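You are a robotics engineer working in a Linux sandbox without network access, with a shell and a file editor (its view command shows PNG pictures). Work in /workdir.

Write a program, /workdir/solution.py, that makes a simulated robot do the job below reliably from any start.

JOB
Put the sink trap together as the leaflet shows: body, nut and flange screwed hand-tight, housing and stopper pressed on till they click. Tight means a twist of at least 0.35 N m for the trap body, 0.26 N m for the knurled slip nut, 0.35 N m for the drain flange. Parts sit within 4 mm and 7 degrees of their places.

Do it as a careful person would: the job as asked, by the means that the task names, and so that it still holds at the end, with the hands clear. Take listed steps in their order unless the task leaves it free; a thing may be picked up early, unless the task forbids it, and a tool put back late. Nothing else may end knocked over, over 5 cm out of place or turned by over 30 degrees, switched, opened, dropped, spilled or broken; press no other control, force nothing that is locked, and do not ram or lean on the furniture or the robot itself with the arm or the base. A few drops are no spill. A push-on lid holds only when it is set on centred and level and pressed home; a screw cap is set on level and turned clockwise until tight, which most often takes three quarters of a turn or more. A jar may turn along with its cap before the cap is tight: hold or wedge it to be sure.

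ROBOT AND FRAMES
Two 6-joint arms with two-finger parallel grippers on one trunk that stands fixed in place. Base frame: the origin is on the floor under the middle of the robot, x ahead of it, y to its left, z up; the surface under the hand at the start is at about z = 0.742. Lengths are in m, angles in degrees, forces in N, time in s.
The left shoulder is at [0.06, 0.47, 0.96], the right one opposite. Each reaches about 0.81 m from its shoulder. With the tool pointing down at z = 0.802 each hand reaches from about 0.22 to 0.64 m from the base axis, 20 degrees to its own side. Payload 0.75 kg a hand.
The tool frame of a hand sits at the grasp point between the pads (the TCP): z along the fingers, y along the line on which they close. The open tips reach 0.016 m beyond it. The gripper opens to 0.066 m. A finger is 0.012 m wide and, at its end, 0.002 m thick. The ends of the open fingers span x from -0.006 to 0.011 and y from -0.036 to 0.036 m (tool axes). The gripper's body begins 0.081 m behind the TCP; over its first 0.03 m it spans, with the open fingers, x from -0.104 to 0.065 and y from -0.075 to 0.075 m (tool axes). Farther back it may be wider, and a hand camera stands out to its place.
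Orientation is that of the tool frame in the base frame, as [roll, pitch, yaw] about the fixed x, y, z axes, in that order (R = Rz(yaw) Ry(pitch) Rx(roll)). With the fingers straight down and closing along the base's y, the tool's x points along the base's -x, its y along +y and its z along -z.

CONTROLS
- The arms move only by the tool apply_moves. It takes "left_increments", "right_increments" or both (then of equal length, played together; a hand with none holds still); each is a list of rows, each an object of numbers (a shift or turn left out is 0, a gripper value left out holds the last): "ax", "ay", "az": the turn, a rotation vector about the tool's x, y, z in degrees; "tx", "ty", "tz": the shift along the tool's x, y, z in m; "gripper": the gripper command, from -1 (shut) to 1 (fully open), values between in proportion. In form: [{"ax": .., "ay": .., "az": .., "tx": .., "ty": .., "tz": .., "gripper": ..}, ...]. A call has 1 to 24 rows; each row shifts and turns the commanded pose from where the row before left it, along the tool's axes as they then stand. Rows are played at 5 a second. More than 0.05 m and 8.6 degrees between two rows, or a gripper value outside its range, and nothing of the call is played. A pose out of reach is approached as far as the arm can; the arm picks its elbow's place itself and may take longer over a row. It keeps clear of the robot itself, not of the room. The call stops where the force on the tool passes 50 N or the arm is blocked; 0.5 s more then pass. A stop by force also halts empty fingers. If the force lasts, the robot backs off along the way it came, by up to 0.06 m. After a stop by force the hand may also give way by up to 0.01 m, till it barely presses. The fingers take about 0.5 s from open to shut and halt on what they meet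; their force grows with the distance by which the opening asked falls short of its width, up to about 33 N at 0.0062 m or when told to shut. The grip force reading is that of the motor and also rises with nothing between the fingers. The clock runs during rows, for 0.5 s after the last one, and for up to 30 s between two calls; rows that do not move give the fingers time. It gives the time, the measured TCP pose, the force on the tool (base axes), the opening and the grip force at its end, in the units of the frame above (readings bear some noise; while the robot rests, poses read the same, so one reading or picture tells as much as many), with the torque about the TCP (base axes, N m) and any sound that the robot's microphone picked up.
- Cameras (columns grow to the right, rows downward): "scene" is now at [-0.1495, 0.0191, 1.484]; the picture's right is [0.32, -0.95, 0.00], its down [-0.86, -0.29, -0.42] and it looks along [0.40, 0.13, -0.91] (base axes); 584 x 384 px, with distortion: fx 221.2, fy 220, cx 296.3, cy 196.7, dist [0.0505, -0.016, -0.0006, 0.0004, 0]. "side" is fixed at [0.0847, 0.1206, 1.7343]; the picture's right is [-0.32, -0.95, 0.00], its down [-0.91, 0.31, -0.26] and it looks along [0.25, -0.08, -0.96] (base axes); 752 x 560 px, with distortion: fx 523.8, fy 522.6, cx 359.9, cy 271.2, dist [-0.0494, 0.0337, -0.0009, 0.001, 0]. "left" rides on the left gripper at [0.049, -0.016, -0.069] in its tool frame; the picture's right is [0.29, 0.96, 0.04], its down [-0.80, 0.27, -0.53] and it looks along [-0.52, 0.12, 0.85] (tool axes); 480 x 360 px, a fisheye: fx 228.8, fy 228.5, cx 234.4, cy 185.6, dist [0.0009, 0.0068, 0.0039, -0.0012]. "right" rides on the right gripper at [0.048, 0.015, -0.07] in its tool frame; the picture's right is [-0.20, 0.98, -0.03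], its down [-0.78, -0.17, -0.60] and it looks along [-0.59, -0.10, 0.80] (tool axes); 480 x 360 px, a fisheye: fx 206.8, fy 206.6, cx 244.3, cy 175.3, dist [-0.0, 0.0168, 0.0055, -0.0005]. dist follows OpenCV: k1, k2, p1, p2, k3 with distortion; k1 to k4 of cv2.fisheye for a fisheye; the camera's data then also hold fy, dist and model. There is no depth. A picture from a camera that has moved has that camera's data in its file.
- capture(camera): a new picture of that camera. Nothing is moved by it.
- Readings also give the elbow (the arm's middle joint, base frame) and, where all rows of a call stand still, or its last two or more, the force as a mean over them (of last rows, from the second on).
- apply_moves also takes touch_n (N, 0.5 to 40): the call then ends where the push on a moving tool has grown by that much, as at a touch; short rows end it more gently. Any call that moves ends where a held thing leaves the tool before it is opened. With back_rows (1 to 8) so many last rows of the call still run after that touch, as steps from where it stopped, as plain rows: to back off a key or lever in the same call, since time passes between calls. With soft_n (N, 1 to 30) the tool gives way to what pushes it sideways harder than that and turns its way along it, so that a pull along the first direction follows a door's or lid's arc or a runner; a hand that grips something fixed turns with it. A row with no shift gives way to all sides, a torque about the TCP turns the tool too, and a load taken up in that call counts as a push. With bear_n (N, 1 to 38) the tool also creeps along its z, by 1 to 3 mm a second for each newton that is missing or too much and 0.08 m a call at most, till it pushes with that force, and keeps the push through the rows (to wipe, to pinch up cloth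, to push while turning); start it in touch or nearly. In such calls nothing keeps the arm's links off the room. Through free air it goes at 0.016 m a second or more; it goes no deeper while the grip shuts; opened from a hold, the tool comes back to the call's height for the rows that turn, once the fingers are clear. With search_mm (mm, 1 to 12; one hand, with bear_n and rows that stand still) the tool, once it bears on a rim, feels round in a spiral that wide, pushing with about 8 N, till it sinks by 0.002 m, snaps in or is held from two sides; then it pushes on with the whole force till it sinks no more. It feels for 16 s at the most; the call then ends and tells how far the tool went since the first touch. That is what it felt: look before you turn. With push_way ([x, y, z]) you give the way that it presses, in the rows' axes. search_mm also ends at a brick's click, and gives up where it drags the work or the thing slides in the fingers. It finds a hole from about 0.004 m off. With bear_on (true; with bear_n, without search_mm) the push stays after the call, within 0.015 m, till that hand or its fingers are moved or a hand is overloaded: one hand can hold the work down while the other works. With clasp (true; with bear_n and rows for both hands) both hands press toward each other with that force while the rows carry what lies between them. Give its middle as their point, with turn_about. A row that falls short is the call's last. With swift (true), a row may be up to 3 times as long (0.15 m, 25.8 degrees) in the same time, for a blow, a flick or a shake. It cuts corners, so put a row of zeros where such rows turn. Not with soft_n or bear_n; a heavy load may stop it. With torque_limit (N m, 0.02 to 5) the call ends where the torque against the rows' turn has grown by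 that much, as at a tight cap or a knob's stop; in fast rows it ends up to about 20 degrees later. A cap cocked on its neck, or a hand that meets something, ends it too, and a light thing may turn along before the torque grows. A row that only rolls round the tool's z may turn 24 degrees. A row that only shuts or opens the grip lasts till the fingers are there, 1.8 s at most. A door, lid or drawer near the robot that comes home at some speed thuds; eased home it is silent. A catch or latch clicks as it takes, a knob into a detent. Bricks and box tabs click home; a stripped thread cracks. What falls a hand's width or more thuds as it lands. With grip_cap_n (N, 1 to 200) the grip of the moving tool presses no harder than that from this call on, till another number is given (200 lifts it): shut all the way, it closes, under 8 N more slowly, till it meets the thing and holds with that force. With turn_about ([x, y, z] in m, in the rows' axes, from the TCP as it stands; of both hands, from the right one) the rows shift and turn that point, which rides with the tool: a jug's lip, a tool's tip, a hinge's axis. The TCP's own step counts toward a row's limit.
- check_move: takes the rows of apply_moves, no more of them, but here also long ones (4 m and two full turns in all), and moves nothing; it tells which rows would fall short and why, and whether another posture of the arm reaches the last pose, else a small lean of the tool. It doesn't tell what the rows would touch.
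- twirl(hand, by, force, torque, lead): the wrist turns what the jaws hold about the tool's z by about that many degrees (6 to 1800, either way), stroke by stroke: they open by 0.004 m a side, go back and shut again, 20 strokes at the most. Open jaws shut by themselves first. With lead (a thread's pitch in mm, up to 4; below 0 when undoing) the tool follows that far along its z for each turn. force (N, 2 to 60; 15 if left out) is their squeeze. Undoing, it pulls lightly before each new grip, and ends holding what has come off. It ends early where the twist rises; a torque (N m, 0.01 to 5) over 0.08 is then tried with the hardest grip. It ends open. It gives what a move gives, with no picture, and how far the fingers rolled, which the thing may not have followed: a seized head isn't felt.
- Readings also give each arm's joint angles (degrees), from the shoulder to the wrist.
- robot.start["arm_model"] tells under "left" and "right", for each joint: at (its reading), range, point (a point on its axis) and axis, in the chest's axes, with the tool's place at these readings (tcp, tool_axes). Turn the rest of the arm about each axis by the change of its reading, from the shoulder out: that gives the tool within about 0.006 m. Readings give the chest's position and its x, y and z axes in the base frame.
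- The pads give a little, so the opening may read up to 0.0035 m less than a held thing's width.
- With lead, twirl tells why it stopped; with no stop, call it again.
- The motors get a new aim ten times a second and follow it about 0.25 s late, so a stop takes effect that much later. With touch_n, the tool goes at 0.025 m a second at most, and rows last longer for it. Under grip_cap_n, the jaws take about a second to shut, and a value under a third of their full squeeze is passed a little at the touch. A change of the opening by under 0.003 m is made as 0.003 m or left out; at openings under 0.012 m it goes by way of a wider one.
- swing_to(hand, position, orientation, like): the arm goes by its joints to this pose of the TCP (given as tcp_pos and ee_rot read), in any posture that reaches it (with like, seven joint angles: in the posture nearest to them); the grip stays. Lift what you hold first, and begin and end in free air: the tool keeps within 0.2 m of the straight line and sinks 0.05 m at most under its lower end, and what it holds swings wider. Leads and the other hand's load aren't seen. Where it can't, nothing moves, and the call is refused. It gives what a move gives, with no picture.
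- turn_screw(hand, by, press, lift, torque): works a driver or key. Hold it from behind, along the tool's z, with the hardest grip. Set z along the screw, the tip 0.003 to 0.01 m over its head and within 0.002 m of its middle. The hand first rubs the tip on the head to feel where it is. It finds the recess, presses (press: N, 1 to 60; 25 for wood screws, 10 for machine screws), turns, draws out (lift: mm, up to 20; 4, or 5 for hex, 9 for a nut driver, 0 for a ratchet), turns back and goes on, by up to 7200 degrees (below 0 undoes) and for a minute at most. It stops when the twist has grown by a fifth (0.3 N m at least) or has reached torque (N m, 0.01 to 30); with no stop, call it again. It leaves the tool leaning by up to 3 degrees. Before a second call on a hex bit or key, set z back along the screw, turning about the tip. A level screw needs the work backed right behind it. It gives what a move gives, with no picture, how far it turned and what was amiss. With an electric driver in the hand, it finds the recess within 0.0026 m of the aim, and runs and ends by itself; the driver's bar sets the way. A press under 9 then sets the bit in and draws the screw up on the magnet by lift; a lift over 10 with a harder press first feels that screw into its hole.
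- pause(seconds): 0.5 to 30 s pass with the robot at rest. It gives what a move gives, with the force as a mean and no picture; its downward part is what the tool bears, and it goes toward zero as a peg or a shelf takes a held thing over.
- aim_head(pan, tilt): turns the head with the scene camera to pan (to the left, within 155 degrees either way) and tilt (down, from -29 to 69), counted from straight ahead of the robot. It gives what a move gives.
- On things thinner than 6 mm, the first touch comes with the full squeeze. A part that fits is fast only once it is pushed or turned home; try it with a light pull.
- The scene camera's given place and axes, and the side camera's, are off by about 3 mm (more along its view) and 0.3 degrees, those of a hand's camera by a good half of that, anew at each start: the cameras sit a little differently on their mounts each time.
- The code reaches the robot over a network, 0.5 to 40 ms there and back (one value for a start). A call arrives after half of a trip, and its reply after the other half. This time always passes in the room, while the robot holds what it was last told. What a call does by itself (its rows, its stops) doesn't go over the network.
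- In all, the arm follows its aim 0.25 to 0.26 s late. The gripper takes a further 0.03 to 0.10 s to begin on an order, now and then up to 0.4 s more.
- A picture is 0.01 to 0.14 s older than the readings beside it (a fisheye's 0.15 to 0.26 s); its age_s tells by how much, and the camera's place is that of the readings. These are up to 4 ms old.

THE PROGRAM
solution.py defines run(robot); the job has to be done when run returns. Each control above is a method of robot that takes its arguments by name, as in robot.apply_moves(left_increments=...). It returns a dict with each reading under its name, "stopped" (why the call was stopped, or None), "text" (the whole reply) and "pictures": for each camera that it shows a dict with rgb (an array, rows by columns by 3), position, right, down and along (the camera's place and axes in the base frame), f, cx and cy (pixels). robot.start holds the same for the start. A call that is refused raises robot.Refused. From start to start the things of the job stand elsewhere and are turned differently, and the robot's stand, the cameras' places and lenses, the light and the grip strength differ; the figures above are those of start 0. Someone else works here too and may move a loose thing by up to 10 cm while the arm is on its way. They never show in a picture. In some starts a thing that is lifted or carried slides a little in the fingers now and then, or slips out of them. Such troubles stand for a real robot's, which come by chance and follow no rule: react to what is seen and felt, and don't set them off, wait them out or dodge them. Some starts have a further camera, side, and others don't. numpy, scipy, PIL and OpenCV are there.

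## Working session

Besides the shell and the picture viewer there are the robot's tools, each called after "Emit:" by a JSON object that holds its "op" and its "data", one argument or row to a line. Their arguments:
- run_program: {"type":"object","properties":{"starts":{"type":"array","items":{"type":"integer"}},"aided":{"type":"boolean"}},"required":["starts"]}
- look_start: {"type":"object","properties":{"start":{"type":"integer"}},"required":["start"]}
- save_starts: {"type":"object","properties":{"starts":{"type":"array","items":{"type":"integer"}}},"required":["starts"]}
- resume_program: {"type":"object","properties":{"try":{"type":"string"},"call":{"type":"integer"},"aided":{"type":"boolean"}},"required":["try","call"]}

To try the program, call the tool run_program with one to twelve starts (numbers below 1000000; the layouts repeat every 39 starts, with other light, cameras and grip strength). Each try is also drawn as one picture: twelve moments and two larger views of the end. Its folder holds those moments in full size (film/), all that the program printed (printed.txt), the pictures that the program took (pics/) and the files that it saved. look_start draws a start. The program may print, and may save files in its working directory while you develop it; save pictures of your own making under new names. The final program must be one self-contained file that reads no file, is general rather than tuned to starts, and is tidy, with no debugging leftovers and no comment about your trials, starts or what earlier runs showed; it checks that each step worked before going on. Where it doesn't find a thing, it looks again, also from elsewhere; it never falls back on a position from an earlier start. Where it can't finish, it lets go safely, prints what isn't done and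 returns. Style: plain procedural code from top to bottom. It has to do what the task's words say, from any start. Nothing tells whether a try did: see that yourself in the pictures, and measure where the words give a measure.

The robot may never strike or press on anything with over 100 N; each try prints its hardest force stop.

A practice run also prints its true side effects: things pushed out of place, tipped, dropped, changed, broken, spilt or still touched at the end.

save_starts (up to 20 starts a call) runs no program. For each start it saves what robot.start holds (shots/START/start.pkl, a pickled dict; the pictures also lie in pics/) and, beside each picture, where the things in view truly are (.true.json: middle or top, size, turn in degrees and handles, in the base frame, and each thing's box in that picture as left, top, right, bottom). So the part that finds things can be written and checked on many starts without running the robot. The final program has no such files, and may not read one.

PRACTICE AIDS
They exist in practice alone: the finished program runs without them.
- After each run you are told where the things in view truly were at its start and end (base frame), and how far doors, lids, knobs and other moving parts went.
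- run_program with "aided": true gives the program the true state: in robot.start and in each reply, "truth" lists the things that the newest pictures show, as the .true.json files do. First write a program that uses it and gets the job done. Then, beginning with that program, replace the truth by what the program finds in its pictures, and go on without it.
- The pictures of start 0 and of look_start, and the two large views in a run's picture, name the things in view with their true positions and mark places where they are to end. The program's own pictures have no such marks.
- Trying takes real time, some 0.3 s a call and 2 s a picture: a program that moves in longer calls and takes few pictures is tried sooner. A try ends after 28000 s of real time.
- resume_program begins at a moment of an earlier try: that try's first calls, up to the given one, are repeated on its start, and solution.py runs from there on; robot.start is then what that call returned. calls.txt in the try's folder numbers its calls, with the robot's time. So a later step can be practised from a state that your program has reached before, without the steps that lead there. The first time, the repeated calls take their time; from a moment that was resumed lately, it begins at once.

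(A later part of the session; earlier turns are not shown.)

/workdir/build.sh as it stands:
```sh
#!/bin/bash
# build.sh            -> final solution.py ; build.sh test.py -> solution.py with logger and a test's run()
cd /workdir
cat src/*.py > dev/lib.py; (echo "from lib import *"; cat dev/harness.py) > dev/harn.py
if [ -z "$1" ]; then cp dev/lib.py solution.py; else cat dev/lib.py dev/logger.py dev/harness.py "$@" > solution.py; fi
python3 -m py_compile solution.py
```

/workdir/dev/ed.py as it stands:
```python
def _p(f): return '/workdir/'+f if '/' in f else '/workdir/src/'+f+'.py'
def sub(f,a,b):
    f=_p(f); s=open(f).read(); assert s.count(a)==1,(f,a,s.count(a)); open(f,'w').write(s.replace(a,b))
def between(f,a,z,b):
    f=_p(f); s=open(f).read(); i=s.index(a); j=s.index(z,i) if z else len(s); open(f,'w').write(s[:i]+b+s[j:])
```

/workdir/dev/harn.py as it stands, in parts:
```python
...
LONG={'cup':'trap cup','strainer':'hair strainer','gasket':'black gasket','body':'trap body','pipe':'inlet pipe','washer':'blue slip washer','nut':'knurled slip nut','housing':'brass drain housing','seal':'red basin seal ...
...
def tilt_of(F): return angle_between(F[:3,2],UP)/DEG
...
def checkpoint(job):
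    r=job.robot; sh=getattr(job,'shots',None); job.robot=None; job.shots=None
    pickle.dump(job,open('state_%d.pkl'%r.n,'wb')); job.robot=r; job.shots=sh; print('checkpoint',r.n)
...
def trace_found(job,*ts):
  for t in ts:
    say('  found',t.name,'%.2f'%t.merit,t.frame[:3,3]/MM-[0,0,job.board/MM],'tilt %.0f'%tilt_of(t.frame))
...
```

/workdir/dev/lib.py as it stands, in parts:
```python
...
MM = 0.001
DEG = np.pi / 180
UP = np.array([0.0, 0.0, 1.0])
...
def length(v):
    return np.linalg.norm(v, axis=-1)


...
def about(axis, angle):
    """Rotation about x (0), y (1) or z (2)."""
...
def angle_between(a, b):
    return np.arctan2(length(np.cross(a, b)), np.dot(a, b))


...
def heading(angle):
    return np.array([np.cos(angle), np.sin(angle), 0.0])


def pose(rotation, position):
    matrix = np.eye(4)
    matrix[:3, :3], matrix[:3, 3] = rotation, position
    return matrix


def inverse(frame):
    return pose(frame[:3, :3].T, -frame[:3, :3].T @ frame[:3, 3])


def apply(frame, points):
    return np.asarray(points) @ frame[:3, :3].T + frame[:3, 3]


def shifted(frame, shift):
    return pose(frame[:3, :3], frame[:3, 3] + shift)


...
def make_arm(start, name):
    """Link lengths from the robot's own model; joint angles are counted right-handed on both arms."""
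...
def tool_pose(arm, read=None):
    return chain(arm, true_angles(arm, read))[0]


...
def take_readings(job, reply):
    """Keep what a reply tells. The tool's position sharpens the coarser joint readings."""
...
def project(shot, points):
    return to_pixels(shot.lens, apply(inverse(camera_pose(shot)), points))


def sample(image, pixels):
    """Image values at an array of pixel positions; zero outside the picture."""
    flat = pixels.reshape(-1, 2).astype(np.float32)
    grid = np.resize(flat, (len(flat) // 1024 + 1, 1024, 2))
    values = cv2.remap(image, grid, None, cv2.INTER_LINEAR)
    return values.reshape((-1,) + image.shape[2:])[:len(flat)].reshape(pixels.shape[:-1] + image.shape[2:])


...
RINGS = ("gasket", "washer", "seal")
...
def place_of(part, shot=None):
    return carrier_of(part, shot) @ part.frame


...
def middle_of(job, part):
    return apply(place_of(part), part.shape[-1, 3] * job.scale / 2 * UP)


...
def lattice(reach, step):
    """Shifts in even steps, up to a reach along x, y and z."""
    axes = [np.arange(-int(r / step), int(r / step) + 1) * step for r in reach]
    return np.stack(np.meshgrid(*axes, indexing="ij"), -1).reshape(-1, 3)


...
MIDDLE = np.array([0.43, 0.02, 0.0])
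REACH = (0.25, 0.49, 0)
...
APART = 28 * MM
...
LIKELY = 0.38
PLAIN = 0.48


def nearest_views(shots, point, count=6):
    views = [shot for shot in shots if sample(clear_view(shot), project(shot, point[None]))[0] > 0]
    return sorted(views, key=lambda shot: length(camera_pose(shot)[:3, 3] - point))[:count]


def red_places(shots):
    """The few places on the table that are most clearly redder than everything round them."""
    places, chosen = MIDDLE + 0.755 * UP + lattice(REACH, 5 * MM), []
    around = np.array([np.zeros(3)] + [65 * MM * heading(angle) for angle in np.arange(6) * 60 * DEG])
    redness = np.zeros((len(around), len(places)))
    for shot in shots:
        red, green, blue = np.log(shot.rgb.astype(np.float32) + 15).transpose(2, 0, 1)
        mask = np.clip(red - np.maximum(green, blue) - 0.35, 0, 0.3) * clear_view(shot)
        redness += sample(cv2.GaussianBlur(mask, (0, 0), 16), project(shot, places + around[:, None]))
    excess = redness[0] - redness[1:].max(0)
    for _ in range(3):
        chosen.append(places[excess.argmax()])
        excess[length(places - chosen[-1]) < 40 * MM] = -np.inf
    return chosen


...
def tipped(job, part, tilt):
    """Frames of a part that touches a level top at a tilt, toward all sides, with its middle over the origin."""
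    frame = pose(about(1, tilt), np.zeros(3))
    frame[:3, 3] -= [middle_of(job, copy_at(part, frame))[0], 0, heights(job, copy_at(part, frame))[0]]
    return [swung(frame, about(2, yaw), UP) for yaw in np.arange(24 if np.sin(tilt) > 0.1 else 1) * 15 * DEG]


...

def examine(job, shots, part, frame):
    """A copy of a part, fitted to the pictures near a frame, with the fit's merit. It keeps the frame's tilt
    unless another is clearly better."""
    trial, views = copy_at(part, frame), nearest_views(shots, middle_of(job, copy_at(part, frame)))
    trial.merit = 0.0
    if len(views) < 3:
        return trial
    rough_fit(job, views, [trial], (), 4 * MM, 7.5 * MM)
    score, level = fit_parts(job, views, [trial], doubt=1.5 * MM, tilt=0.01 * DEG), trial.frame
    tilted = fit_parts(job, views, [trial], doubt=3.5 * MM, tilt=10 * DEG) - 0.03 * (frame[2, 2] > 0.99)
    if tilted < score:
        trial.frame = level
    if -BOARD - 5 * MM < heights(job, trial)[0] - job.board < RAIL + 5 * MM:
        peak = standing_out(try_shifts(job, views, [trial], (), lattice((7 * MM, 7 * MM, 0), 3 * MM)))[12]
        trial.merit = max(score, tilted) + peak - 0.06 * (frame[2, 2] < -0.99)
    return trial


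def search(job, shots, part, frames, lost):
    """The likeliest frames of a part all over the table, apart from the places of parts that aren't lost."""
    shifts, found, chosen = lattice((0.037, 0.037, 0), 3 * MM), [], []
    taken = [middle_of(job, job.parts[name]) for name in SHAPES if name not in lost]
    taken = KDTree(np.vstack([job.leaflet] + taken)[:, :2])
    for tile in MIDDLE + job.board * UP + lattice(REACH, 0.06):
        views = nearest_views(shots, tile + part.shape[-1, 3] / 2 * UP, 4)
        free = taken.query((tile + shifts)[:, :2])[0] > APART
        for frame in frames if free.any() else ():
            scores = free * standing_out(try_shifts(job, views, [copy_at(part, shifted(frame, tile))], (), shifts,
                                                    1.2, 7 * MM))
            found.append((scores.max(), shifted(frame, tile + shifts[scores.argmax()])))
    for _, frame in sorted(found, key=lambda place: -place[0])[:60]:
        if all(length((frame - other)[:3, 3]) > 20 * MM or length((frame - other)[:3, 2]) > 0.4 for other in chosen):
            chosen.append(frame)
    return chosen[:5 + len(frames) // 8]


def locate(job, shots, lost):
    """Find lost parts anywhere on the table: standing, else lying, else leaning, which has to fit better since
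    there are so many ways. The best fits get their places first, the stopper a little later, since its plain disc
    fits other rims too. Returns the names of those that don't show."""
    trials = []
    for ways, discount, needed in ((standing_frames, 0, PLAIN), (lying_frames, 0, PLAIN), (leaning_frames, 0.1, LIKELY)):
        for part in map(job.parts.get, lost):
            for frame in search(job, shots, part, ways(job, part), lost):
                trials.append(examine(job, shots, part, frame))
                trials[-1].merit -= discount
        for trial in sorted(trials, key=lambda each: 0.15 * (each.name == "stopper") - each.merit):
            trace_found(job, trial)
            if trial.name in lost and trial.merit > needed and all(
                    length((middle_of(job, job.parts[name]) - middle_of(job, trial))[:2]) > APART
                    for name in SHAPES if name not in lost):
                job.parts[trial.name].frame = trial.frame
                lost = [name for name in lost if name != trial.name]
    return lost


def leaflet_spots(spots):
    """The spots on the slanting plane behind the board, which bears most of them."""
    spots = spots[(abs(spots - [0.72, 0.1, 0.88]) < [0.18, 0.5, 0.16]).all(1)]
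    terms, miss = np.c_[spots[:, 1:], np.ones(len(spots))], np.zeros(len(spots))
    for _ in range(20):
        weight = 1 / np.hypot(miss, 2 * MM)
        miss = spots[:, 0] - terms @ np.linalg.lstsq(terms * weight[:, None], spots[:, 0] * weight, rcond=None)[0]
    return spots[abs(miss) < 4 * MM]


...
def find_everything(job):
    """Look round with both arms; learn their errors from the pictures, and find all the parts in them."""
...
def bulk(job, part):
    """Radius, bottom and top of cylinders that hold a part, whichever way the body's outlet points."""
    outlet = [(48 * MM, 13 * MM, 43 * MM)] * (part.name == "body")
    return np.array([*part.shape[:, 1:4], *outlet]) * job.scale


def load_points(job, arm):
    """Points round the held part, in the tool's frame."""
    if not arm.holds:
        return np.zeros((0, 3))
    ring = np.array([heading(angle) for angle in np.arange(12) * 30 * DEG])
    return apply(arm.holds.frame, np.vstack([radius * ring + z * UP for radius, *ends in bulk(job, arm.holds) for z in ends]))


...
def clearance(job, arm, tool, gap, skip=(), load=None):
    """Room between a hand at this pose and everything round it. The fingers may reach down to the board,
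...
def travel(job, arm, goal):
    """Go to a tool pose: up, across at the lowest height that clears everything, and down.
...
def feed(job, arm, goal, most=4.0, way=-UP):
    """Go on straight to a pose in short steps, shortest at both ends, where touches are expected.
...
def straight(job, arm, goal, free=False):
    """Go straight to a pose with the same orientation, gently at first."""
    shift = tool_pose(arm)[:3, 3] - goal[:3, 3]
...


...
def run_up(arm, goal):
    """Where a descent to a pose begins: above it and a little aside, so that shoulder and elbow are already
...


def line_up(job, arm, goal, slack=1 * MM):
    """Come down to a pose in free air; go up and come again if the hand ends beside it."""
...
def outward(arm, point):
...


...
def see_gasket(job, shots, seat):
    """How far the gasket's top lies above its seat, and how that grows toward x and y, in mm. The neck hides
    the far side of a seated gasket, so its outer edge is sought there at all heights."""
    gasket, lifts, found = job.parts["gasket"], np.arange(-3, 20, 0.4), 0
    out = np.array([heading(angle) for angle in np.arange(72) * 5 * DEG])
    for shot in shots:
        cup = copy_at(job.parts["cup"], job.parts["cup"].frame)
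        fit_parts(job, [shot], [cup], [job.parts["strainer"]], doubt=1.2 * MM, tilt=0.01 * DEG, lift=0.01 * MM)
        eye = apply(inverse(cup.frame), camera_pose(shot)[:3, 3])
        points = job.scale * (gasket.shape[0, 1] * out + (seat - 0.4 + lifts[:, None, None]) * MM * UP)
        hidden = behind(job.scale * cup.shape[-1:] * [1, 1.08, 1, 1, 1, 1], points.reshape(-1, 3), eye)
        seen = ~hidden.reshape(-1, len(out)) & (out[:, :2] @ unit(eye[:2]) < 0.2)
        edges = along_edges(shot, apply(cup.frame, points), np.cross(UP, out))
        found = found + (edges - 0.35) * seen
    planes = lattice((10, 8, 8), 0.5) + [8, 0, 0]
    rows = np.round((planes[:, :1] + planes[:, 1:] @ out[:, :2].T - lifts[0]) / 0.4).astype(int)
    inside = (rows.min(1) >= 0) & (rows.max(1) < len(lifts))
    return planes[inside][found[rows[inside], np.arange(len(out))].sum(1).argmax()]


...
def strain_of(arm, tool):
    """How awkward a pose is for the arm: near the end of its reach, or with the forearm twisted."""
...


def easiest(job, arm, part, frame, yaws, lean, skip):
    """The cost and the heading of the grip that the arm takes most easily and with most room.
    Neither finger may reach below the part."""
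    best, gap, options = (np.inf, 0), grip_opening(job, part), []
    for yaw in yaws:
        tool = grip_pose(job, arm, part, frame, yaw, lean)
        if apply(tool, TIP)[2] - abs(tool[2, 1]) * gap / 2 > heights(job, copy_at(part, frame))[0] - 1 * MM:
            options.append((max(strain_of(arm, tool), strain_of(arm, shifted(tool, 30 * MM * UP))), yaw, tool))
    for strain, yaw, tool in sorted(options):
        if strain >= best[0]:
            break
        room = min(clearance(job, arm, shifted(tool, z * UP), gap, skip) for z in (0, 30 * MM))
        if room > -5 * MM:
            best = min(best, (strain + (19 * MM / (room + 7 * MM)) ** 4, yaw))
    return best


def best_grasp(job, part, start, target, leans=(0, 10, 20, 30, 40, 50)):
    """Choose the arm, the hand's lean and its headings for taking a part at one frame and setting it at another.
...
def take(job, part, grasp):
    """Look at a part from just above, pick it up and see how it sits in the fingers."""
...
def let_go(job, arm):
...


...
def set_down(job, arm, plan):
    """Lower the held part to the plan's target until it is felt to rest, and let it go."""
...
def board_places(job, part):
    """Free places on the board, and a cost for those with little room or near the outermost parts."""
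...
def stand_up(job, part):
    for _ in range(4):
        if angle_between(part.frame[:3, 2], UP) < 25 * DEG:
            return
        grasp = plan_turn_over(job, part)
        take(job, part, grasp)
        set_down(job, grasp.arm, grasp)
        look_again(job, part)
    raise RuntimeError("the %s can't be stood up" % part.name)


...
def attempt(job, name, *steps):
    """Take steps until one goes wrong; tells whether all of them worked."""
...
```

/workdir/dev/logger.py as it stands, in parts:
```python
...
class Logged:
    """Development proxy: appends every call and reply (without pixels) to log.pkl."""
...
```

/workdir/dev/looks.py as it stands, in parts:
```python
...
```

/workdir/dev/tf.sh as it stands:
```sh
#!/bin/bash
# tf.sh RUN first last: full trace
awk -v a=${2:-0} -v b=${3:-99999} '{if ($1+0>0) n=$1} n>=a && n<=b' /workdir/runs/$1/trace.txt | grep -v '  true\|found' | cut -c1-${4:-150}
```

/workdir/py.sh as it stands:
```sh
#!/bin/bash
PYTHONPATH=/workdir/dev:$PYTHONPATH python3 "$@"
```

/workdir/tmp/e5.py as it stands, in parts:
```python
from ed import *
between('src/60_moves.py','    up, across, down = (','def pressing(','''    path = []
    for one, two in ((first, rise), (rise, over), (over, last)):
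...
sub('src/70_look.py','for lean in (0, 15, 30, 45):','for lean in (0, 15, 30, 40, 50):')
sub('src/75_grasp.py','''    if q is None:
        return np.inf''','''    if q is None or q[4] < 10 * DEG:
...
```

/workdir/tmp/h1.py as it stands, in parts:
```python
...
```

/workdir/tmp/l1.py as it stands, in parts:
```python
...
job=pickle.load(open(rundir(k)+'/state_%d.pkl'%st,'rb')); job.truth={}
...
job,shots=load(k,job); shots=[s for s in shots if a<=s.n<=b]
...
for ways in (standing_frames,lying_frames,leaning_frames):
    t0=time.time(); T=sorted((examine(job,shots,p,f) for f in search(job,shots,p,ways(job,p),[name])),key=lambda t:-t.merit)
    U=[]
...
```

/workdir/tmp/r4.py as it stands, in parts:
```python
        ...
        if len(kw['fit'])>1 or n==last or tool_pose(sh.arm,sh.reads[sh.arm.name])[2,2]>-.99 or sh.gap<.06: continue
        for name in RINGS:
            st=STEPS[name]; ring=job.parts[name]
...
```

```bash
cd /workdir && cat tmp/t2.py; cat > tmp/e.py <<'E'
import sys; sys.path.insert(0,'/workdir/dev')
from ed import *
sub('55_find','''def examine(job''','''def coloured_share(job, shots, ring):
    """How much of a ring's wall shows more of the ring's colour than the things round it do."""
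    out = circle(24) @ ring.frame[:3, :3].T * ring.shape[0, :2].mean() * job.scale
    points = middle_of(job, ring) + np.array([out, 1.6 * out])
    tints = [np.log(sample(shot.rgb, project(shot, points)) + 15.0) @ COLOURS[ring.name] for shot in shots]
    return np.mean([wall > np.median(around) + 0.25 for wall, around in tints])


def examine(job''')
sub('55_find','''0.06 * (frame[2, 2] < -0.99)
''','''0.06 * (frame[2, 2] < -0.99)
        if part.name in RINGS:
            trial.share = coloured_share(job, views, trial)
            trial.merit -= 0.5 * max(0.7 - trial.share, 0)
''')
sub('55_find','''PLAIN = 0.48
''','''PLAIN = 0.48
# Weights of red, green and blue that bring out the black, the blue and the red ring.
COLOURS = dict(gasket=(-0.2, -0.2, -0.2), washer=(-1, 0, 1), seal=(1, -1, 0))
''')
sub('10_math','''def pose(rot''','''def circle(count):
    return np.array([heading(angle) for angle in np.arange(count) * 2 * np.pi / count])


def pose(rot''')
sub('55_find','np.array([np.zeros(3)] + [65 * MM * heading(angle) for angle in np.arange(6) * 60 * DEG])','np.vstack([np.zeros(3), 65 * MM * circle(6)])')
sub('70_look','np.array([heading(angle) for angle in np.arange(72) * 5 * DEG])','circle(72)')
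sub('60_moves','''    ring = np.array([heading(angle) for angle in np.arange(12) * 30 * DEG])
    return apply(arm.holds.frame, np.vstack([radius * ring + z * UP for radius, *ends in bulk(job, arm.holds) for z in ends]))
''','''    points = [radius * circle(12) + z * UP for radius, *ends in bulk(job, arm.holds) for z in ends]
    return apply(arm.holds.frame, np.vstack(points))
''')
between('55_find','def search','        for frame in frames if free','''def search(job, shots, part, frames, lost, nearest=APART, farthest=np.inf):
    """The likeliest frames of a part all over the table, within bounds on its distance from the parts
    that aren't lost."""
    shifts, found, chosen = lattice((0.037, 0.037, 0), 3 * MM), [], []
    taken = [middle_of(job, job.parts[name]) for name in SHAPES if name not in lost]
    taken = KDTree(np.vstack([job.leaflet] + taken)[:, :2])
    for tile in MIDDLE + job.board * UP + lattice(REACH, 0.06):
        views = nearest_views(shots, tile + part.shape[-1, 3] / 2 * UP, 4)
        apart = taken.query((tile + shifts)[:, :2])[0]
        free = (apart > nearest) & (apart < farthest)
''')
between('55_find','    trials = []\n    for ways','def leaflet_spots','''    trials = []
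    for ways, discount, needed, bounds in ((standing_frames, 0, PLAIN, [APART]), (lying_frames, 0, PLAIN, [APART]),
                                           (leaning_frames, 0.1, LIKELY, [18 * MM, 58 * MM])):
        for part in map(job.parts.get, lost):
            for frame in search(job, shots, part, ways(job, part), lost, *bounds):
                trials.append(examine(job, shots, part, frame))
                trials[-1].merit -= discount
        for trial in sorted(trials, key=lambda each: 0.15 * (each.name == "stopper") - each.merit):
            trace_found(job, trial)
            if trial.name in lost and trial.merit > needed and all(
                    length((middle_of(job, job.parts[name]) - middle_of(job, trial))[:2]) > bounds[0]
                    for name in SHAPES if name not in lost):
                job.parts[trial.name].frame = trial.frame
                lost = [name for name in lost if name != trial.name]
    return lost


''')
E
python3 tmp/e.py; ./build.sh tmp/t0.py
sed -i 's/ways(job,p),\[name\]))/ways(job,p),[name],*([.018,.058] if ways is leaning_frames else [])))/; s/.%.2f %s t%.0f;.%(t.merit,/"%.2f c%.2f %s t%.0f;"%(t.merit,getattr(t,"share",0),/' tmp/l1.py
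(./py.sh tmp/l1.py 59_58 609 650 692 washer > tmp/o1 & ./py.sh tmp/l1.py 58_46 $(ls runs/058_start46/state_* | sed 's/.*state_//; s/.pkl//' | sort -n | sed -n 3p) 340 421 gasket > tmp/o2; wait; cat tmp/o1 tmp/o2); (./py.sh tmp/l1.py 59_56 976 1006 1050 housing > tmp/o1 & ./py.sh tmp/l1.py 58_43 204 965 1007 gasket > tmp/o2; wait; cat tmp/o1 tmp/o2)
```

```text
def drop(job,part,rng):
    grasp=best_grasp(job,part,part.frame,part.frame); take(job,part,grasp); arm=grasp.arm
    places,cost=board_places(job,part); cost+=(length(places-middle_of(job,part))/.1)**2
    for k in np.argsort(cost)[:400:8]:
        T=tool_pose(arm); c=middle_of(job,part)
        T=swung(T,turn(heading(rng.uniform(0,6.28))*rng.uniform(60,95)*DEG),c); T=shifted(T,places[k]+rng.uniform(50,75)*MM*UP-c)
        if strain_of(arm,T)<6 and clearance(job,arm,T,arm.gap,load=load_points(job,arm))>5*MM: break
    travel(job,arm,T); let_go(job,arm); set_fingers(job,arm,OPEN); take_readings(job,job.robot.pause(seconds=2))
def test(robot):
    job=Record(robot=robot,arms=[make_arm(robot.start,name) for name in ("left","right")],heard="",built=[]); take_readings(job,robot.start)
    find_everything(job); rng=np.random.default_rng(int(abs(job.arms[0].read).sum()*1e6)+SEED); job.worker=job.arms[0]
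    for name in rng.permutation(NAMES)[:COUNT]:
        part=job.parts[name]
        if not attempt(job,name,[drop,part,rng]): attempt(job,name,[stand_back],[look_again,part],[stand_up,part],[drop,part,rng])
        attempt(job,name,[stand_back]); robot.capture(camera='scene'); t=robot.truth[LONG[name]]; print('DROPPED',name,np.round(t['centre'],3),t.get('tilt'),end=' '); checkpoint(job)
        ok=any(attempt(job,name,[stand_back],[look_again,part],[stand_up,part]) for _ in range(2))
        robot.capture(camera='scene'); t=robot.truth[LONG[name]]; print('  ->',ok,np.round(t['centre'],3),t.get('tilt'),robot.n)
def run(robot):
    import os
    (test if int(os.getcwd().split('start')[1]) in DROPS else _run)(Logged(robot))
DROPS=(5,10,12)
NAMES=['cup','strainer','body','pipe','housing']; COUNT=4; SEED=0
16 shots; true ([0.412, -0.181, 0.763], 137)
standing_frames 5s 5 0.00 c0.00 [ 182   31  759] t0; -0.00 c0.00 [ 608 -424  748] t6; -0.10 c0.00 [ 331 -283  746] t0; -0.11 c0.00 [ 369 -100  749] t0;
lying_frames 9s 5 -0.00 c0.00 [ 608 -424  748] t6; -0.11 c0.00 [ 332 -283  746] t0; -0.11 c0.00 [ 369 -100  749] t0; -0.12 c0.00 [ 592 -293  745] t0;
leaning_frames 89s 20 0.59 c0.79 [ 411 -180  763] t42; 0.30 c0.08 [ 398  203  770] t85; 0.29 c0.19 [ 397  191  769] t92; 0.21 c0.17 [ 420  193  770] t90;
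direct right 9.851360147302326 10.0 249.24430199027037
turn right 11.260793684334388 10.0 249.24430199027037
32 shots; true ([0.44, 0.088, 0.762], 85)
standing_frames 8s 5 0.10 c0.27 [ 593 -475  738] t0; 0.08 c0.22 [ 628 -419  740] t0; 0.00 c0.13 [ 595 -413  749] t0; -0.09 c0.14 [ 204  346  742] t0;
lying_frames 11s 5 0.10 c0.27 [ 593 -475  738] t0; 0.08 c0.22 [ 628 -419  740] t0; 0.01 c0.12 [ 599 -414  746] t0; -0.11 c0.02 [ 332 -285  737] t0;
leaning_frames 135s 23 0.75 c0.88 [ 441   87  763] t84; 0.26 c0.29 [ 300 -150  754] t77; 0.25 c0.04 [ 646  205  753] t55; 0.25 c0.00 [ 654  236  749] t55;
direct right 85.09434492404857 50.0 280.66711899643656
turn left inf 0.0 0.0
Still running in the background as job /tmp/bash_jobs.1000/287b0da7c7d6 (pid 12603).
```

```bash
tail -12 /tmp/bash_jobs.1000/287b0da7c7d6/stdout; tail -3 /tmp/bash_jobs.1000/287b0da7c7d6/stderr
```

```text
16 shots; true ([0.468, -0.046, 0.758], 0)
standing_frames 8s 5 0.70 c0.00 [469 -45 758] t0; 0.57 c0.00 [469 -45 768] t180; 0.33 c0.00 [ 620 -323  757] t173; 0.30 c0.00 [ 614 -320  762] t0;
lying_frames 254s 17 0.70 c0.00 [469 -45 758] t0; 0.54 c0.00 [469 -45 767] t177; 0.38 c0.00 [ 612 -379  756] t61; 0.34 c0.00 [ 604 -377  760] t72;
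leaning_frames 258s 15 0.50 c0.00 [ 649 -312  764] t147; 0.38 c0.00 [ 640 -312  759] t166; 0.37 c0.00 [ 629 -317  767] t111; 0.35 c0.00 [ 611 -314  769] t150;
direct left inf 0.0 0.0
turn right 33.30356047465928 119.99999999999999 194.99219242200726
16 shots; true ([0.44, -0.076, 0.783], 1)
standing_frames 6s 5 0.14 c0.33 [430 -82 738] t0; 0.13 c0.21 [ 677 -342  742] t0; 0.00 c0.00 [454 -87 760] t0; -0.02 c0.06 [ 649 -421  748] t0;
lying_frames 9s 5 0.15 c0.22 [ 678 -363  739] t0; 0.13 c0.21 [ 677 -342  742] t0; 0.13 c0.32 [430 -82 739] t0; 0.02 c0.14 [ 644 -419  755] t16;
leaning_frames 114s 20 0.37 c0.44 [446 -82 768] t46; 0.22 c0.09 [ 293   81  775] t75; 0.22 c0.20 [441 -64 766] t75; 0.13 c0.00 [ 696 -141  756] t48;
direct right 1.540696673708761 10.0 105.07947976214894
turn left 2.832622063827287 0.0 260.31609699282825
```

```bash
cd /workdir && cat > tmp/e.py <<'E'
import sys; sys.path.insert(0,'/workdir/dev')
from ed import *
between('55_find','    trials = []\n    for ways','def leaflet_spots','''    trials = []
    for ways, discount, needed, nearest, farthest in ((standing_frames, 0, PLAIN, APART, np.inf),
                                                      (lying_frames, 0, PLAIN, APART, np.inf),
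                                                      (leaning_frames, 0.15, LIKELY, 18 * MM, 58 * MM)):
        for part in map(job.parts.get, lost):
            for frame in search(job, shots, part, ways(job, part), lost, nearest, farthest):
                trial = examine(job, shots, part, frame)
                trial.merit, trial.nearest = trial.merit - discount, nearest
                trials.append(trial)
        for trial in sorted(trials, key=lambda each: 0.15 * (each.name == "stopper") - each.merit):
            trace_found(job, trial)
            if trial.name in lost and trial.merit > needed and all(
                    length((middle_of(job, job.parts[name]) - middle_of(job, trial))[:2]) > trial.nearest
                    for name in SHAPES if name not in lost):
                job.parts[trial.name].frame = trial.frame
                lost = [name for name in lost if name != trial.name]
    return lost


''')
sub('75_grasp','''        if angle_between(part.frame[:3, 2], UP) < 25 * DEG:''','''        if part.name in RINGS or angle_between(part.frame[:3, 2], UP) < 25 * DEG:''')
E
python3 tmp/e.py
cat > tmp/t4.py <<'E'
def lean_on(job,part,prop,rng):
    grasp=best_grasp(job,part,part.frame,part.frame); take(job,part,grasp); arm=grasp.arm
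    r=part.shape[:,1].max()*job.scale; R=prop.shape[:,1].max()*job.scale; h=prop.shape[prop.shape[:,1].argmax(),3]*job.scale
    tilt=np.arcsin(min(h/(1.6*r),.93)); opts=[]
    for a in np.arange(24)*15*DEG:
        F=[f for f in tipped(job,part,tilt) if f[:3,2]@heading(a)>.999*np.sin(tilt)][0]
        F=shifted(F,prop.frame[:3,3]+heading(a)*(R+min(h/np.tan(tilt),2*r*np.cos(tilt))-r*np.cos(tilt)+part.shape[-1,3]/2+2*MM)+3*MM*UP)
        for s in np.arange(12)*30*DEG:
            T=F@pose(about(2,s),np.zeros(3))@inverse(part.frame)
            if strain_of(arm,T)<8 and T[2,2]<-.5: opts.append((min(clearance(job,arm,T,13*MM),12*MM)-.5*MM*strain_of(arm,T),len(opts),T))
    T=max(opts)[2]; travel(job,arm,shifted(T,45*MM*UP+run_up(arm,T))); line_up(job,arm,shifted(T,40*MM*UP),3*MM); feed(job,arm,T,2); let_go(job,arm)
    straight(job,arm,shifted(tool_pose(arm),-40*MM*tool_pose(arm)[:3,2]))
def fetch(job,part,home):
    grasp=best_grasp(job,part,part.frame,pose(np.eye(3),[.38,.08*np.sign(part.frame[1,3]),.86])); print('cost %.0f lean %.0f'%(grasp.cost,grasp.lean/DEG),end=' '); take(job,part,grasp)
    t=job.robot.truth[LONG[part.name]]; print('held tilt %.0f/%s'%(tilt_of(place_of(part)),t.get('tilt')),end=' ')
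    set_down(job,grasp.arm,Record(target=home,then=easiest(job,grasp.arm,part,home,np.arange(24)*15*DEG,grasp.lean,[part.name])[1]))
def test(robot):
    job=Record(robot=robot,arms=[make_arm(robot.start,name) for name in ("left","right")],heard="",built=[]); take_readings(job,robot.start)
    find_everything(job); rng=np.random.default_rng(int(abs(job.arms[0].read).sum()*1e6)); job.worker=job.arms[0]
    for name,prop in zip(RINGS,rng.permutation(['flange','nut','housing','cup','stopper'])):
        part=job.parts[name]; home=part.frame
        attempt(job,name,[lean_on,part,job.parts[prop],rng])
        attempt(job,name,[stand_back]); checkpoint(job)
        for k in range(3):
            ok=attempt(job,name,[stand_back],[look_again,part]); t=robot.truth[LONG[name]]
            print(' ',name,'on',prop,'@%d'%robot.n,'true tilt',t.get('tilt'),'seen %.0f'%tilt_of(part.frame),'err %.0f'%(length(middle_of(job,part)-job.off-t['centre'])/MM),end=' ')
            if 15>90-abs(t.get('tilt',0)-90): print('flat'); break
            if ok and attempt(job,name,[stand_up,part],[fetch,part,home]): print('OK'); break
def run(robot): test(Logged(robot))
E
./build.sh tmp/t4.py
```

```text
(no output)
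```

Emit:
{"op": "run_program", "data": {
  "starts": [19,17,14],
  "aided": true
}}

```text
start 19: the program crashed; ended at 132 s after 105 calls; force stops 0; side effects: trap gasket is still touched; picture: runs/060_start19/film.png
truly, at the start (base frame, m): trap cup middle [0.532, 0.097, 0.774], turned 62.0 degrees; hair strainer middle [0.508, 0.293, 0.776], turned -22.0 degrees; black gasket middle [0.41, 0.316, 0.757], turned -84.0 degrees; inlet pipe middle [0.385, 0.055, 0.785], turned -159.0 degrees; blue slip washer middle [0.405, 0.231, 0.759], turned -97.0 degrees; red basin seal middle [0.409, 0.146, 0.759], turned 81.0 degrees; trap body middle [0.332, -0.042, 0.776], turned 69.0 degrees; knurled slip nut middle [0.321, -0.163, 0.757], turned 102.0 degrees; brass drain housing middle [0.553, -0.192, 0.767], turned -169.0 degrees; drain flange middle [0.445, -0.169, 0.758], turned -106.0 degrees; pop-up stopper middle [0.446, -0.253, 0.761], turned -4.0 degrees; plumbing board middle [0.472, 0.029, 0.749], turned -91.0 degrees
truly, at the end (base frame, m): trap cup middle [0.532, 0.097, 0.774], turned 62.0 degrees; hair strainer middle [0.508, 0.293, 0.776], turned -22.0 degrees; black gasket middle [0.411, 0.319, 0.782], turned -84.0 degrees; inlet pipe middle [0.385, 0.055, 0.785], turned -159.0 degrees; blue slip washer middle [0.405, 0.231, 0.759], turned -97.0 degrees; red basin seal middle [0.409, 0.146, 0.759], turned 81.0 degrees; trap body middle [0.332, -0.042, 0.776], turned 69.0 degrees; knurled slip nut middle [0.321, -0.163, 0.757], turned 102.0 degrees; brass drain housing middle [0.553, -0.192, 0.767], turned -169.0 degrees; drain flange middle [0.445, -0.169, 0.758], turned -106.0 degrees; pop-up stopper middle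 [0.446, -0.253, 0.761], turned -4.0 degrees; plumbing board middle [0.472, 0.029, 0.749], turned -91.0 degrees; coral towel middle [0.649, -0.512, 0.763], its own corners [[0.61, -0.398, 0.748], [0.57, -0.505, 0.748], [0.548, -0.624, 0.749], [0.641, -0.418, 0.784]], 29% lying open
off [ 3.70  0.13  5.71] worst 2.5 scale 1.001 checkpoint 88
Traceback (most recent call last):
  File "solution.py", line 2165, in run
    def run(robot): test(Logged(robot))
                    ~~~~^^^^^^^^^^^^^^^
  File "solution.py", line 2158, in test
    attempt(job,name,[lean_on,part,job.parts[prop],rng])
    ~~~~~~~^^^^^^^^^^^^^^^^^^^^^^^^^^^^^^^^^^^^^^^^^^^^^
  File "solution.py", line 1996, in attempt
    step(job, *things)
    ~~~~^^^^^^^^^^^^^^
  File "solution.py", line 2147, in lean_on
    T=max(opts)[2]; travel(job,arm,shifted(T,45*MM*UP+run_up(arm,T))); line_up(job,arm,shifted(T,40*MM*UP),3*MM); feed(job,arm,T,2); let_go(job,arm)
      ~~~^^^^^^
ValueError: max() iterable argument is empty

start 17: the program crashed; ended at 493 s after 370 calls; force stops 0; side effects: trap washer is still touched; picture: runs/060_start17/film.png
truly, at the start (base frame, m): trap cup middle [0.343, 0.1, 0.764], turned 19.0 degrees; hair strainer middle [0.5, 0.225, 0.766], turned 108.0 degrees; black gasket middle [0.339, 0.404, 0.747], turned -85.0 degrees; inlet pipe middle [0.435, 0.264, 0.776], turned -44.0 degrees; blue slip washer middle [0.349, 0.324, 0.749], turned -98.0 degrees; red basin seal middle [0.352, 0.242, 0.749], turned -87.0 degrees; trap body middle [0.568, 0.065, 0.766], turned -17.0 degrees; knurled slip nut middle [0.321, -0.007, 0.747], turned 76.0 degrees; brass drain housing middle [0.469, -0.055, 0.758], turned 59.0 degrees; drain flange middle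 [0.409, 0.015, 0.749], turned 85.0 degrees; pop-up stopper middle [0.395, -0.204, 0.752], turned -178.0 degrees; plumbing board middle [0.431, 0.129, 0.739], turned -85.0 degrees
truly, at the end (base frame, m): trap cup middle [0.343, 0.1, 0.764], turned 19.0 degrees; hair strainer middle [0.5, 0.225, 0.766], turned 108.0 degrees; black gasket middle [0.268, -0.013, 0.736], turned -49.0 degrees; inlet pipe middle [0.435, 0.264, 0.776], turned -44.0 degrees; blue slip washer middle [0.351, 0.325, 0.774], turned -96.0 degrees; red basin seal middle [0.352, 0.242, 0.749], turned -87.0 degrees; trap body middle [0.568, 0.065, 0.766], turned -17.0 degrees; knurled slip nut middle [0.321, -0.007, 0.747], turned 76.0 degrees; brass drain housing middle [0.469, -0.055, 0.758], turned 59.0 degrees; drain flange middle [0.409, 0.015, 0.749], turned 85.0 degrees; pop-up stopper middle [0.395, -0.204, 0.752], turned -178.0 degrees; plumbing board middle [0.431, 0.129, 0.739], turned -85.0 degrees; coral towel middle [0.663, -0.388, 0.753], its own corners [[0.613, -0.279, 0.738], [0.583, -0.389, 0.738], [0.573, -0.51, 0.739], [0.646, -0.295, 0.774]], 29% lying open; sink trap leaflet middle [0.741, 0.124, 0.864], turned -91.0 degrees
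off [ 5.51  4.25 -0.44] worst 6.2 scale 1.026 checkpoint 88
checkpoint 136
  gasket on nut @178 true tilt 29 seen 30 err 2 cost 2 lean 0 held tilt 31/29 gasket: a pose is out of the right arm's reach
   at call 201
  gasket on nut @268 true tilt 27 seen 27 err 1 cost 2 lean 0 held tilt 28/27 gasket: a pose is out of the right arm's reach
   at call 290
  gasket on nut @351 true tilt 7 seen 8 err 2 flat
Traceback (most recent call last):
  File "solution.py", line 2165, in run
    def run(robot): test(Logged(robot))
                    ~~~~^^^^^^^^^^^^^^^
  File "solution.py", line 2158, in test
    attempt(job,name,[lean_on,part,job.parts[prop],rng])
    ~~~~~~~^^^^^^^^^^^^^^^^^^^^^^^^^^^^^^^^^^^^^^^^^^^^^
  File "solution.py", line 1996, in attempt
    step(job, *things)
    ~~~~^^^^^^^^^^^^^^
  File "solution.py", line 2147, in lean_on
    T=max(opts)[2]; travel(job,arm,shifted(T,45*MM*UP+run_up(arm,T))); line_up(job,arm,shifted(T,40*MM*UP),3*MM); feed(job,arm,T,2); let_go(job,arm)
      ~~~^^^^^^
ValueError: max() iterable argument is empty

start 14: the program crashed; ended at 724 s after 543 calls; force stops 0; side effects: trap seal is still touched; picture: runs/060_start14/film.png
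truly, at the start (base frame, m): trap cup middle [0.595, 0.117, 0.777], turned -171.0 degrees; hair strainer middle [0.364, 0.324, 0.779], turned 9.0 degrees; black gasket middle [0.421, 0.443, 0.762], turned -68.0 degrees; inlet pipe middle [0.502, 0.076, 0.788], turned 76.0 degrees; blue slip washer middle [0.423, 0.353, 0.763], turned 100.0 degrees; red basin seal middle [0.434, 0.274, 0.764], turned -89.0 degrees; trap body middle [0.388, 0.158, 0.779], turned 90.0 degrees; knurled slip nut middle [0.59, 0.017, 0.761], turned 56.0 degrees; brass drain housing middle [0.632, -0.086, 0.771], turned 44.0 degrees; drain flange middle [0.423, 0.027, 0.762], turned -91.0 degrees; pop-up stopper middle [0.44, -0.18, 0.765], turned -119.0 degrees; plumbing board middle [0.506, 0.151, 0.753], turned -86.0 degrees
truly, at the end (base frame, m): trap cup middle [0.597, 0.12, 0.777], turned -170.0 degrees; hair strainer middle [0.365, 0.327, 0.779], turned 9.0 degrees; black gasket middle [0.424, -0.146, 0.766], turned -2.0 degrees; inlet pipe middle [0.504, 0.078, 0.788], turned 76.0 degrees; blue slip washer middle [0.423, 0.356, 0.763], turned 149.0 degrees; red basin seal middle [0.436, 0.276, 0.788], turned -88.0 degrees; trap body middle [0.39, 0.16, 0.779], turned 91.0 degrees; knurled slip nut middle [0.592, 0.019, 0.761], turned 56.0 degrees; brass drain housing middle [0.635, -0.083, 0.771], turned 44.0 degrees; drain flange middle [0.425, 0.03, 0.762], turned -91.0 degrees; pop-up stopper middle [0.443, -0.177, 0.765], turned -119.0 degrees; plumbing board middle [0.508, 0.154, 0.753], turned -86.0 degrees; sink trap leaflet middle [0.825, 0.176, 0.879], turned -87.0 degrees; coral towel middle [0.727, -0.371, 0.768], its own corners [[0.68, -0.261, 0.752], [0.648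, -0.371, 0.753], [0.635, -0.491, 0.754], [0.713, -0.278, 0.789]], 29% lying open
off [-2.74  3.24 -0.50] worst 4.3 scale 0.959 checkpoint 88
checkpoint 141
  gasket on stopper @183 true tilt 31 seen 30 err 5 cost 1 lean 0 gasket: the fingers didn't get round the gasket
   at call 223
  gasket on stopper @268 true tilt 31 seen 32 err 5 cost 1 lean 0 gasket: the fingers didn't get round the gasket
   at call 290
  gasket on stopper @335 true tilt 31 seen 30 err 5 cost 1 lean 0 gasket: the fingers didn't get round the gasket
   at call 372
checkpoint 441
  washer on nut @483 true tilt 29 seen 30 err 4 cost 13 lean 10 held tilt 28/27 OK
Traceback (most recent call last):
  File "solution.py", line 2165, in run
    def run(robot): test(Logged(robot))
                    ~~~~^^^^^^^^^^^^^^^
  File "solution.py", line 2158, in test
    attempt(job,name,[lean_on,part,job.parts[prop],rng])
    ~~~~~~~^^^^^^^^^^^^^^^^^^^^^^^^^^^^^^^^^^^^^^^^^^^^^
  File "solution.py", line 1996, in attempt
    step(job, *things)
    ~~~~^^^^^^^^^^^^^^
  File "solution.py", line 2147, in lean_on
    T=max(opts)[2]; travel(job,arm,shifted(T,45*MM*UP+run_up(arm,T))); line_up(job,arm,shifted(T,40*MM*UP),3*MM); feed(job,arm,T,2); let_go(job,arm)
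      ~~~^^^^^^
ValueError: max() iterable argument is empty
```

```bash
cd /workdir && dev/tf.sh 060_start14 183 224 150 | awk '/ down /{c++; if(c%3) next} {print}' | cut -c1-140; ./py.sh tmp/h1.py 60_14 100 400 gasket;  ./py.sh tmp/h1.py 60_14 0 543 cup; ./py.sh dev/looks.py 60_14 184 224
```

```text
183 ===== take gasket right 0.0 176.52 50.63 1.0 | z 126.4 gap 65.9 F [ 4.65  2.86 -0.94] Mz -0.01 
186 fit gasket x1  score 0.68 moved [-1.73 -0.25 -1.89] tilt [-14.59  24.23] z 9.5 | err [ 2.51 -2.57 -2.14] ttilt 31 yaw -2.0
192   down want 2.0 miss [ 2.46  2.76  9.17] push 1.7 | z 38.9 gap 18.1 F [ 0.50  0.40  2.30] Mz -0.04 
195   down want 2.2 miss [ 2.60  3.49  4.53] push 1.7 | z 34.0 gap 18.1 F [ 0.20  0.40  1.30] Mz -0.01 
200   down want 2.0 miss [-2.03 -1.63 11.19] push 0.3 | z 41.0 gap 18.1 F [-0.60  0.10  0.80] Mz -0.06 
203   down want 2.0 miss [-1.89 -1.62  2.71] push 0.0 | z 32.1 gap 18.1 F [-0.20 -0.90  1.60] Mz -0.07 
208   down want 2.0 miss [-1.55 -0.82  8.63] push 0.0 | z 38.3 gap 18.1 F [-3.00 -3.40  0.50] Mz -0.02 
211   down want 2.0 miss [-0.32  0.54  3.63] push 0.6 | z 33.1 gap 18.1 F [-1.90 -3.10  2.30] Mz -0.05 
214   down want 1.2 miss [ 0.66 -0.10 -0.90] push 0.3 | z 28.4 gap 18.1 F [-3.50 -4.00  1.40] Mz -0.02 
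217   down want 2.0 miss [-0.08 -0.50 20.54] push 0.0 | z 20.8 gap 18.1 F [-2.40 -3.60  1.80] Mz -0.02 
220   down want 5.0 miss [ 0.69  1.13  9.25] push 0.0 | z 9.0 gap 18.1 F [-2.00 -3.40  1.60] Mz -0.08 
223   down want 2.0 miss [ 1.77  3.02  5.72] push 4.2 | z 5.3 gap 17.2 F [-1.30  1.60  7.30] Mz -0.06 
223 TROUBLE the fingers didn't get round the gasket ['fetch', 'take']
100 421 443 762 0; 104 421 444 786 0; 106 500 -31 851 26; 107 421 -147 839 33; 108 422 -147 824 32; 112 423 -149 822 33; 113 422 -149 820 33; 114 421 -148 813 32; 115 421 -149 811 32; 117 421 -149 809 32; 119 424 -149 808 33; 120 424 -148 806 33; 122 422 -149 803 33; 123 421 -148 795 32; 124 421 -147 788 32; 125 421 -147 783 32; 126 422 -147 778 32; 128 422 -148 775 32; 131 421 -148 771 32; 132 421 -149 766 31; 292 424 -146 766 31; 
0 595 117 777 0; 292 597 120 777 0; 
```

View /workdir/tmp/m.png

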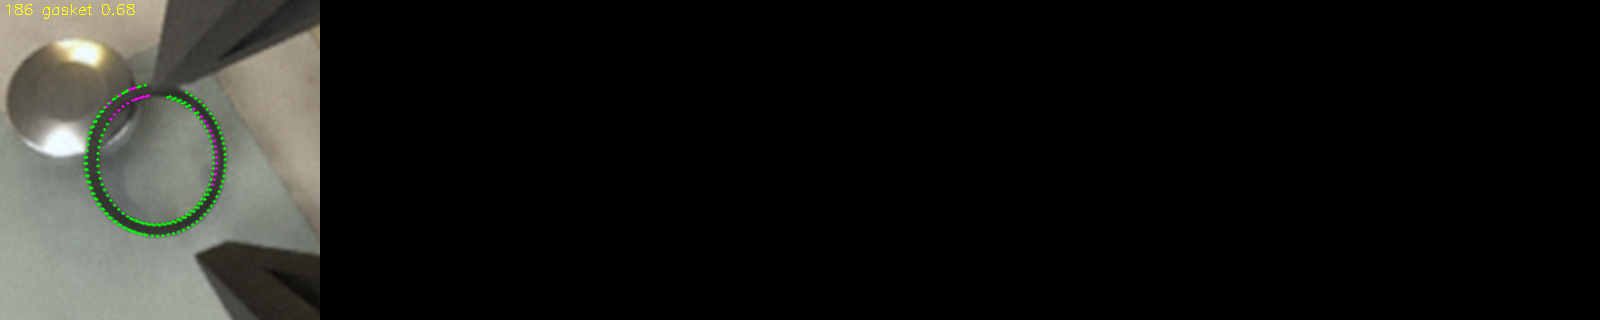

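```bash
cd /workdir && cat > tmp/e.py <<'E'
import sys; sys.path.insert(0,'/workdir/dev')
from ed import *
sub('75_grasp','''            options.append((max(strain_of(arm, tool), strain_of(arm, shifted(tool, 30 * MM * UP))), yaw, tool))
''','''            strain = max(strain_of(arm, tool), strain_of(arm, shifted(tool, 30 * MM * UP)))
            options.append((strain + 60 * tool[2, 1] ** 2 * (part.name in RINGS), yaw, tool))
''')
sub('75_grasp','Neither finger may reach below the part."""','Neither finger may reach below the part, and a leaning ring is best pinched at its side."""')
sub('tmp/t4.py','''def lean_on(job,part,prop,rng):
    grasp=best_grasp(job,part,part.frame,part.frame); take(job,part,grasp); arm=grasp.arm
''','''def lean_on(job,part,props,rng):
    grasp=best_grasp(job,part,part.frame,part.frame); take(job,part,grasp); arm=grasp.arm
    for job.prop in props:
        if lean_at(job,part,job.parts[job.prop],arm): return
def lean_at(job,part,prop,arm):
''')
sub('tmp/t4.py','    T=max(opts)[2];','    if not opts or max(opts)[0]<0: return\n    T=max(opts)[2];')
sub('tmp/t4.py','tool_pose(arm)[:3,2]))\n','tool_pose(arm)[:3,2])); return True\n')
sub('tmp/t4.py',"    for name,prop in zip(RINGS,rng.permutation(['flange','nut','housing','cup','stopper'])):","    for name in RINGS:")
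sub('tmp/t4.py',"[lean_on,part,job.parts[prop],rng])","[lean_on,part,rng.permutation(['flange','housing','cup','stopper']),rng]); prop=job.prop")
between('tmp/t4.py','    set_down(job,grasp.arm','def test','''    arm=grasp.arm; P,c=board_places(job,part); p=P[(c+(length((P-arm.shoulder)[:,:2])/.4)**6).argmin()]
    set_down(job,arm,Record(target=pose(np.eye(3),p),then=outward(arm,p)))
''')
E
python3 tmp/e.py; ./build.sh tmp/t4.py
```

```text
(no output)
```

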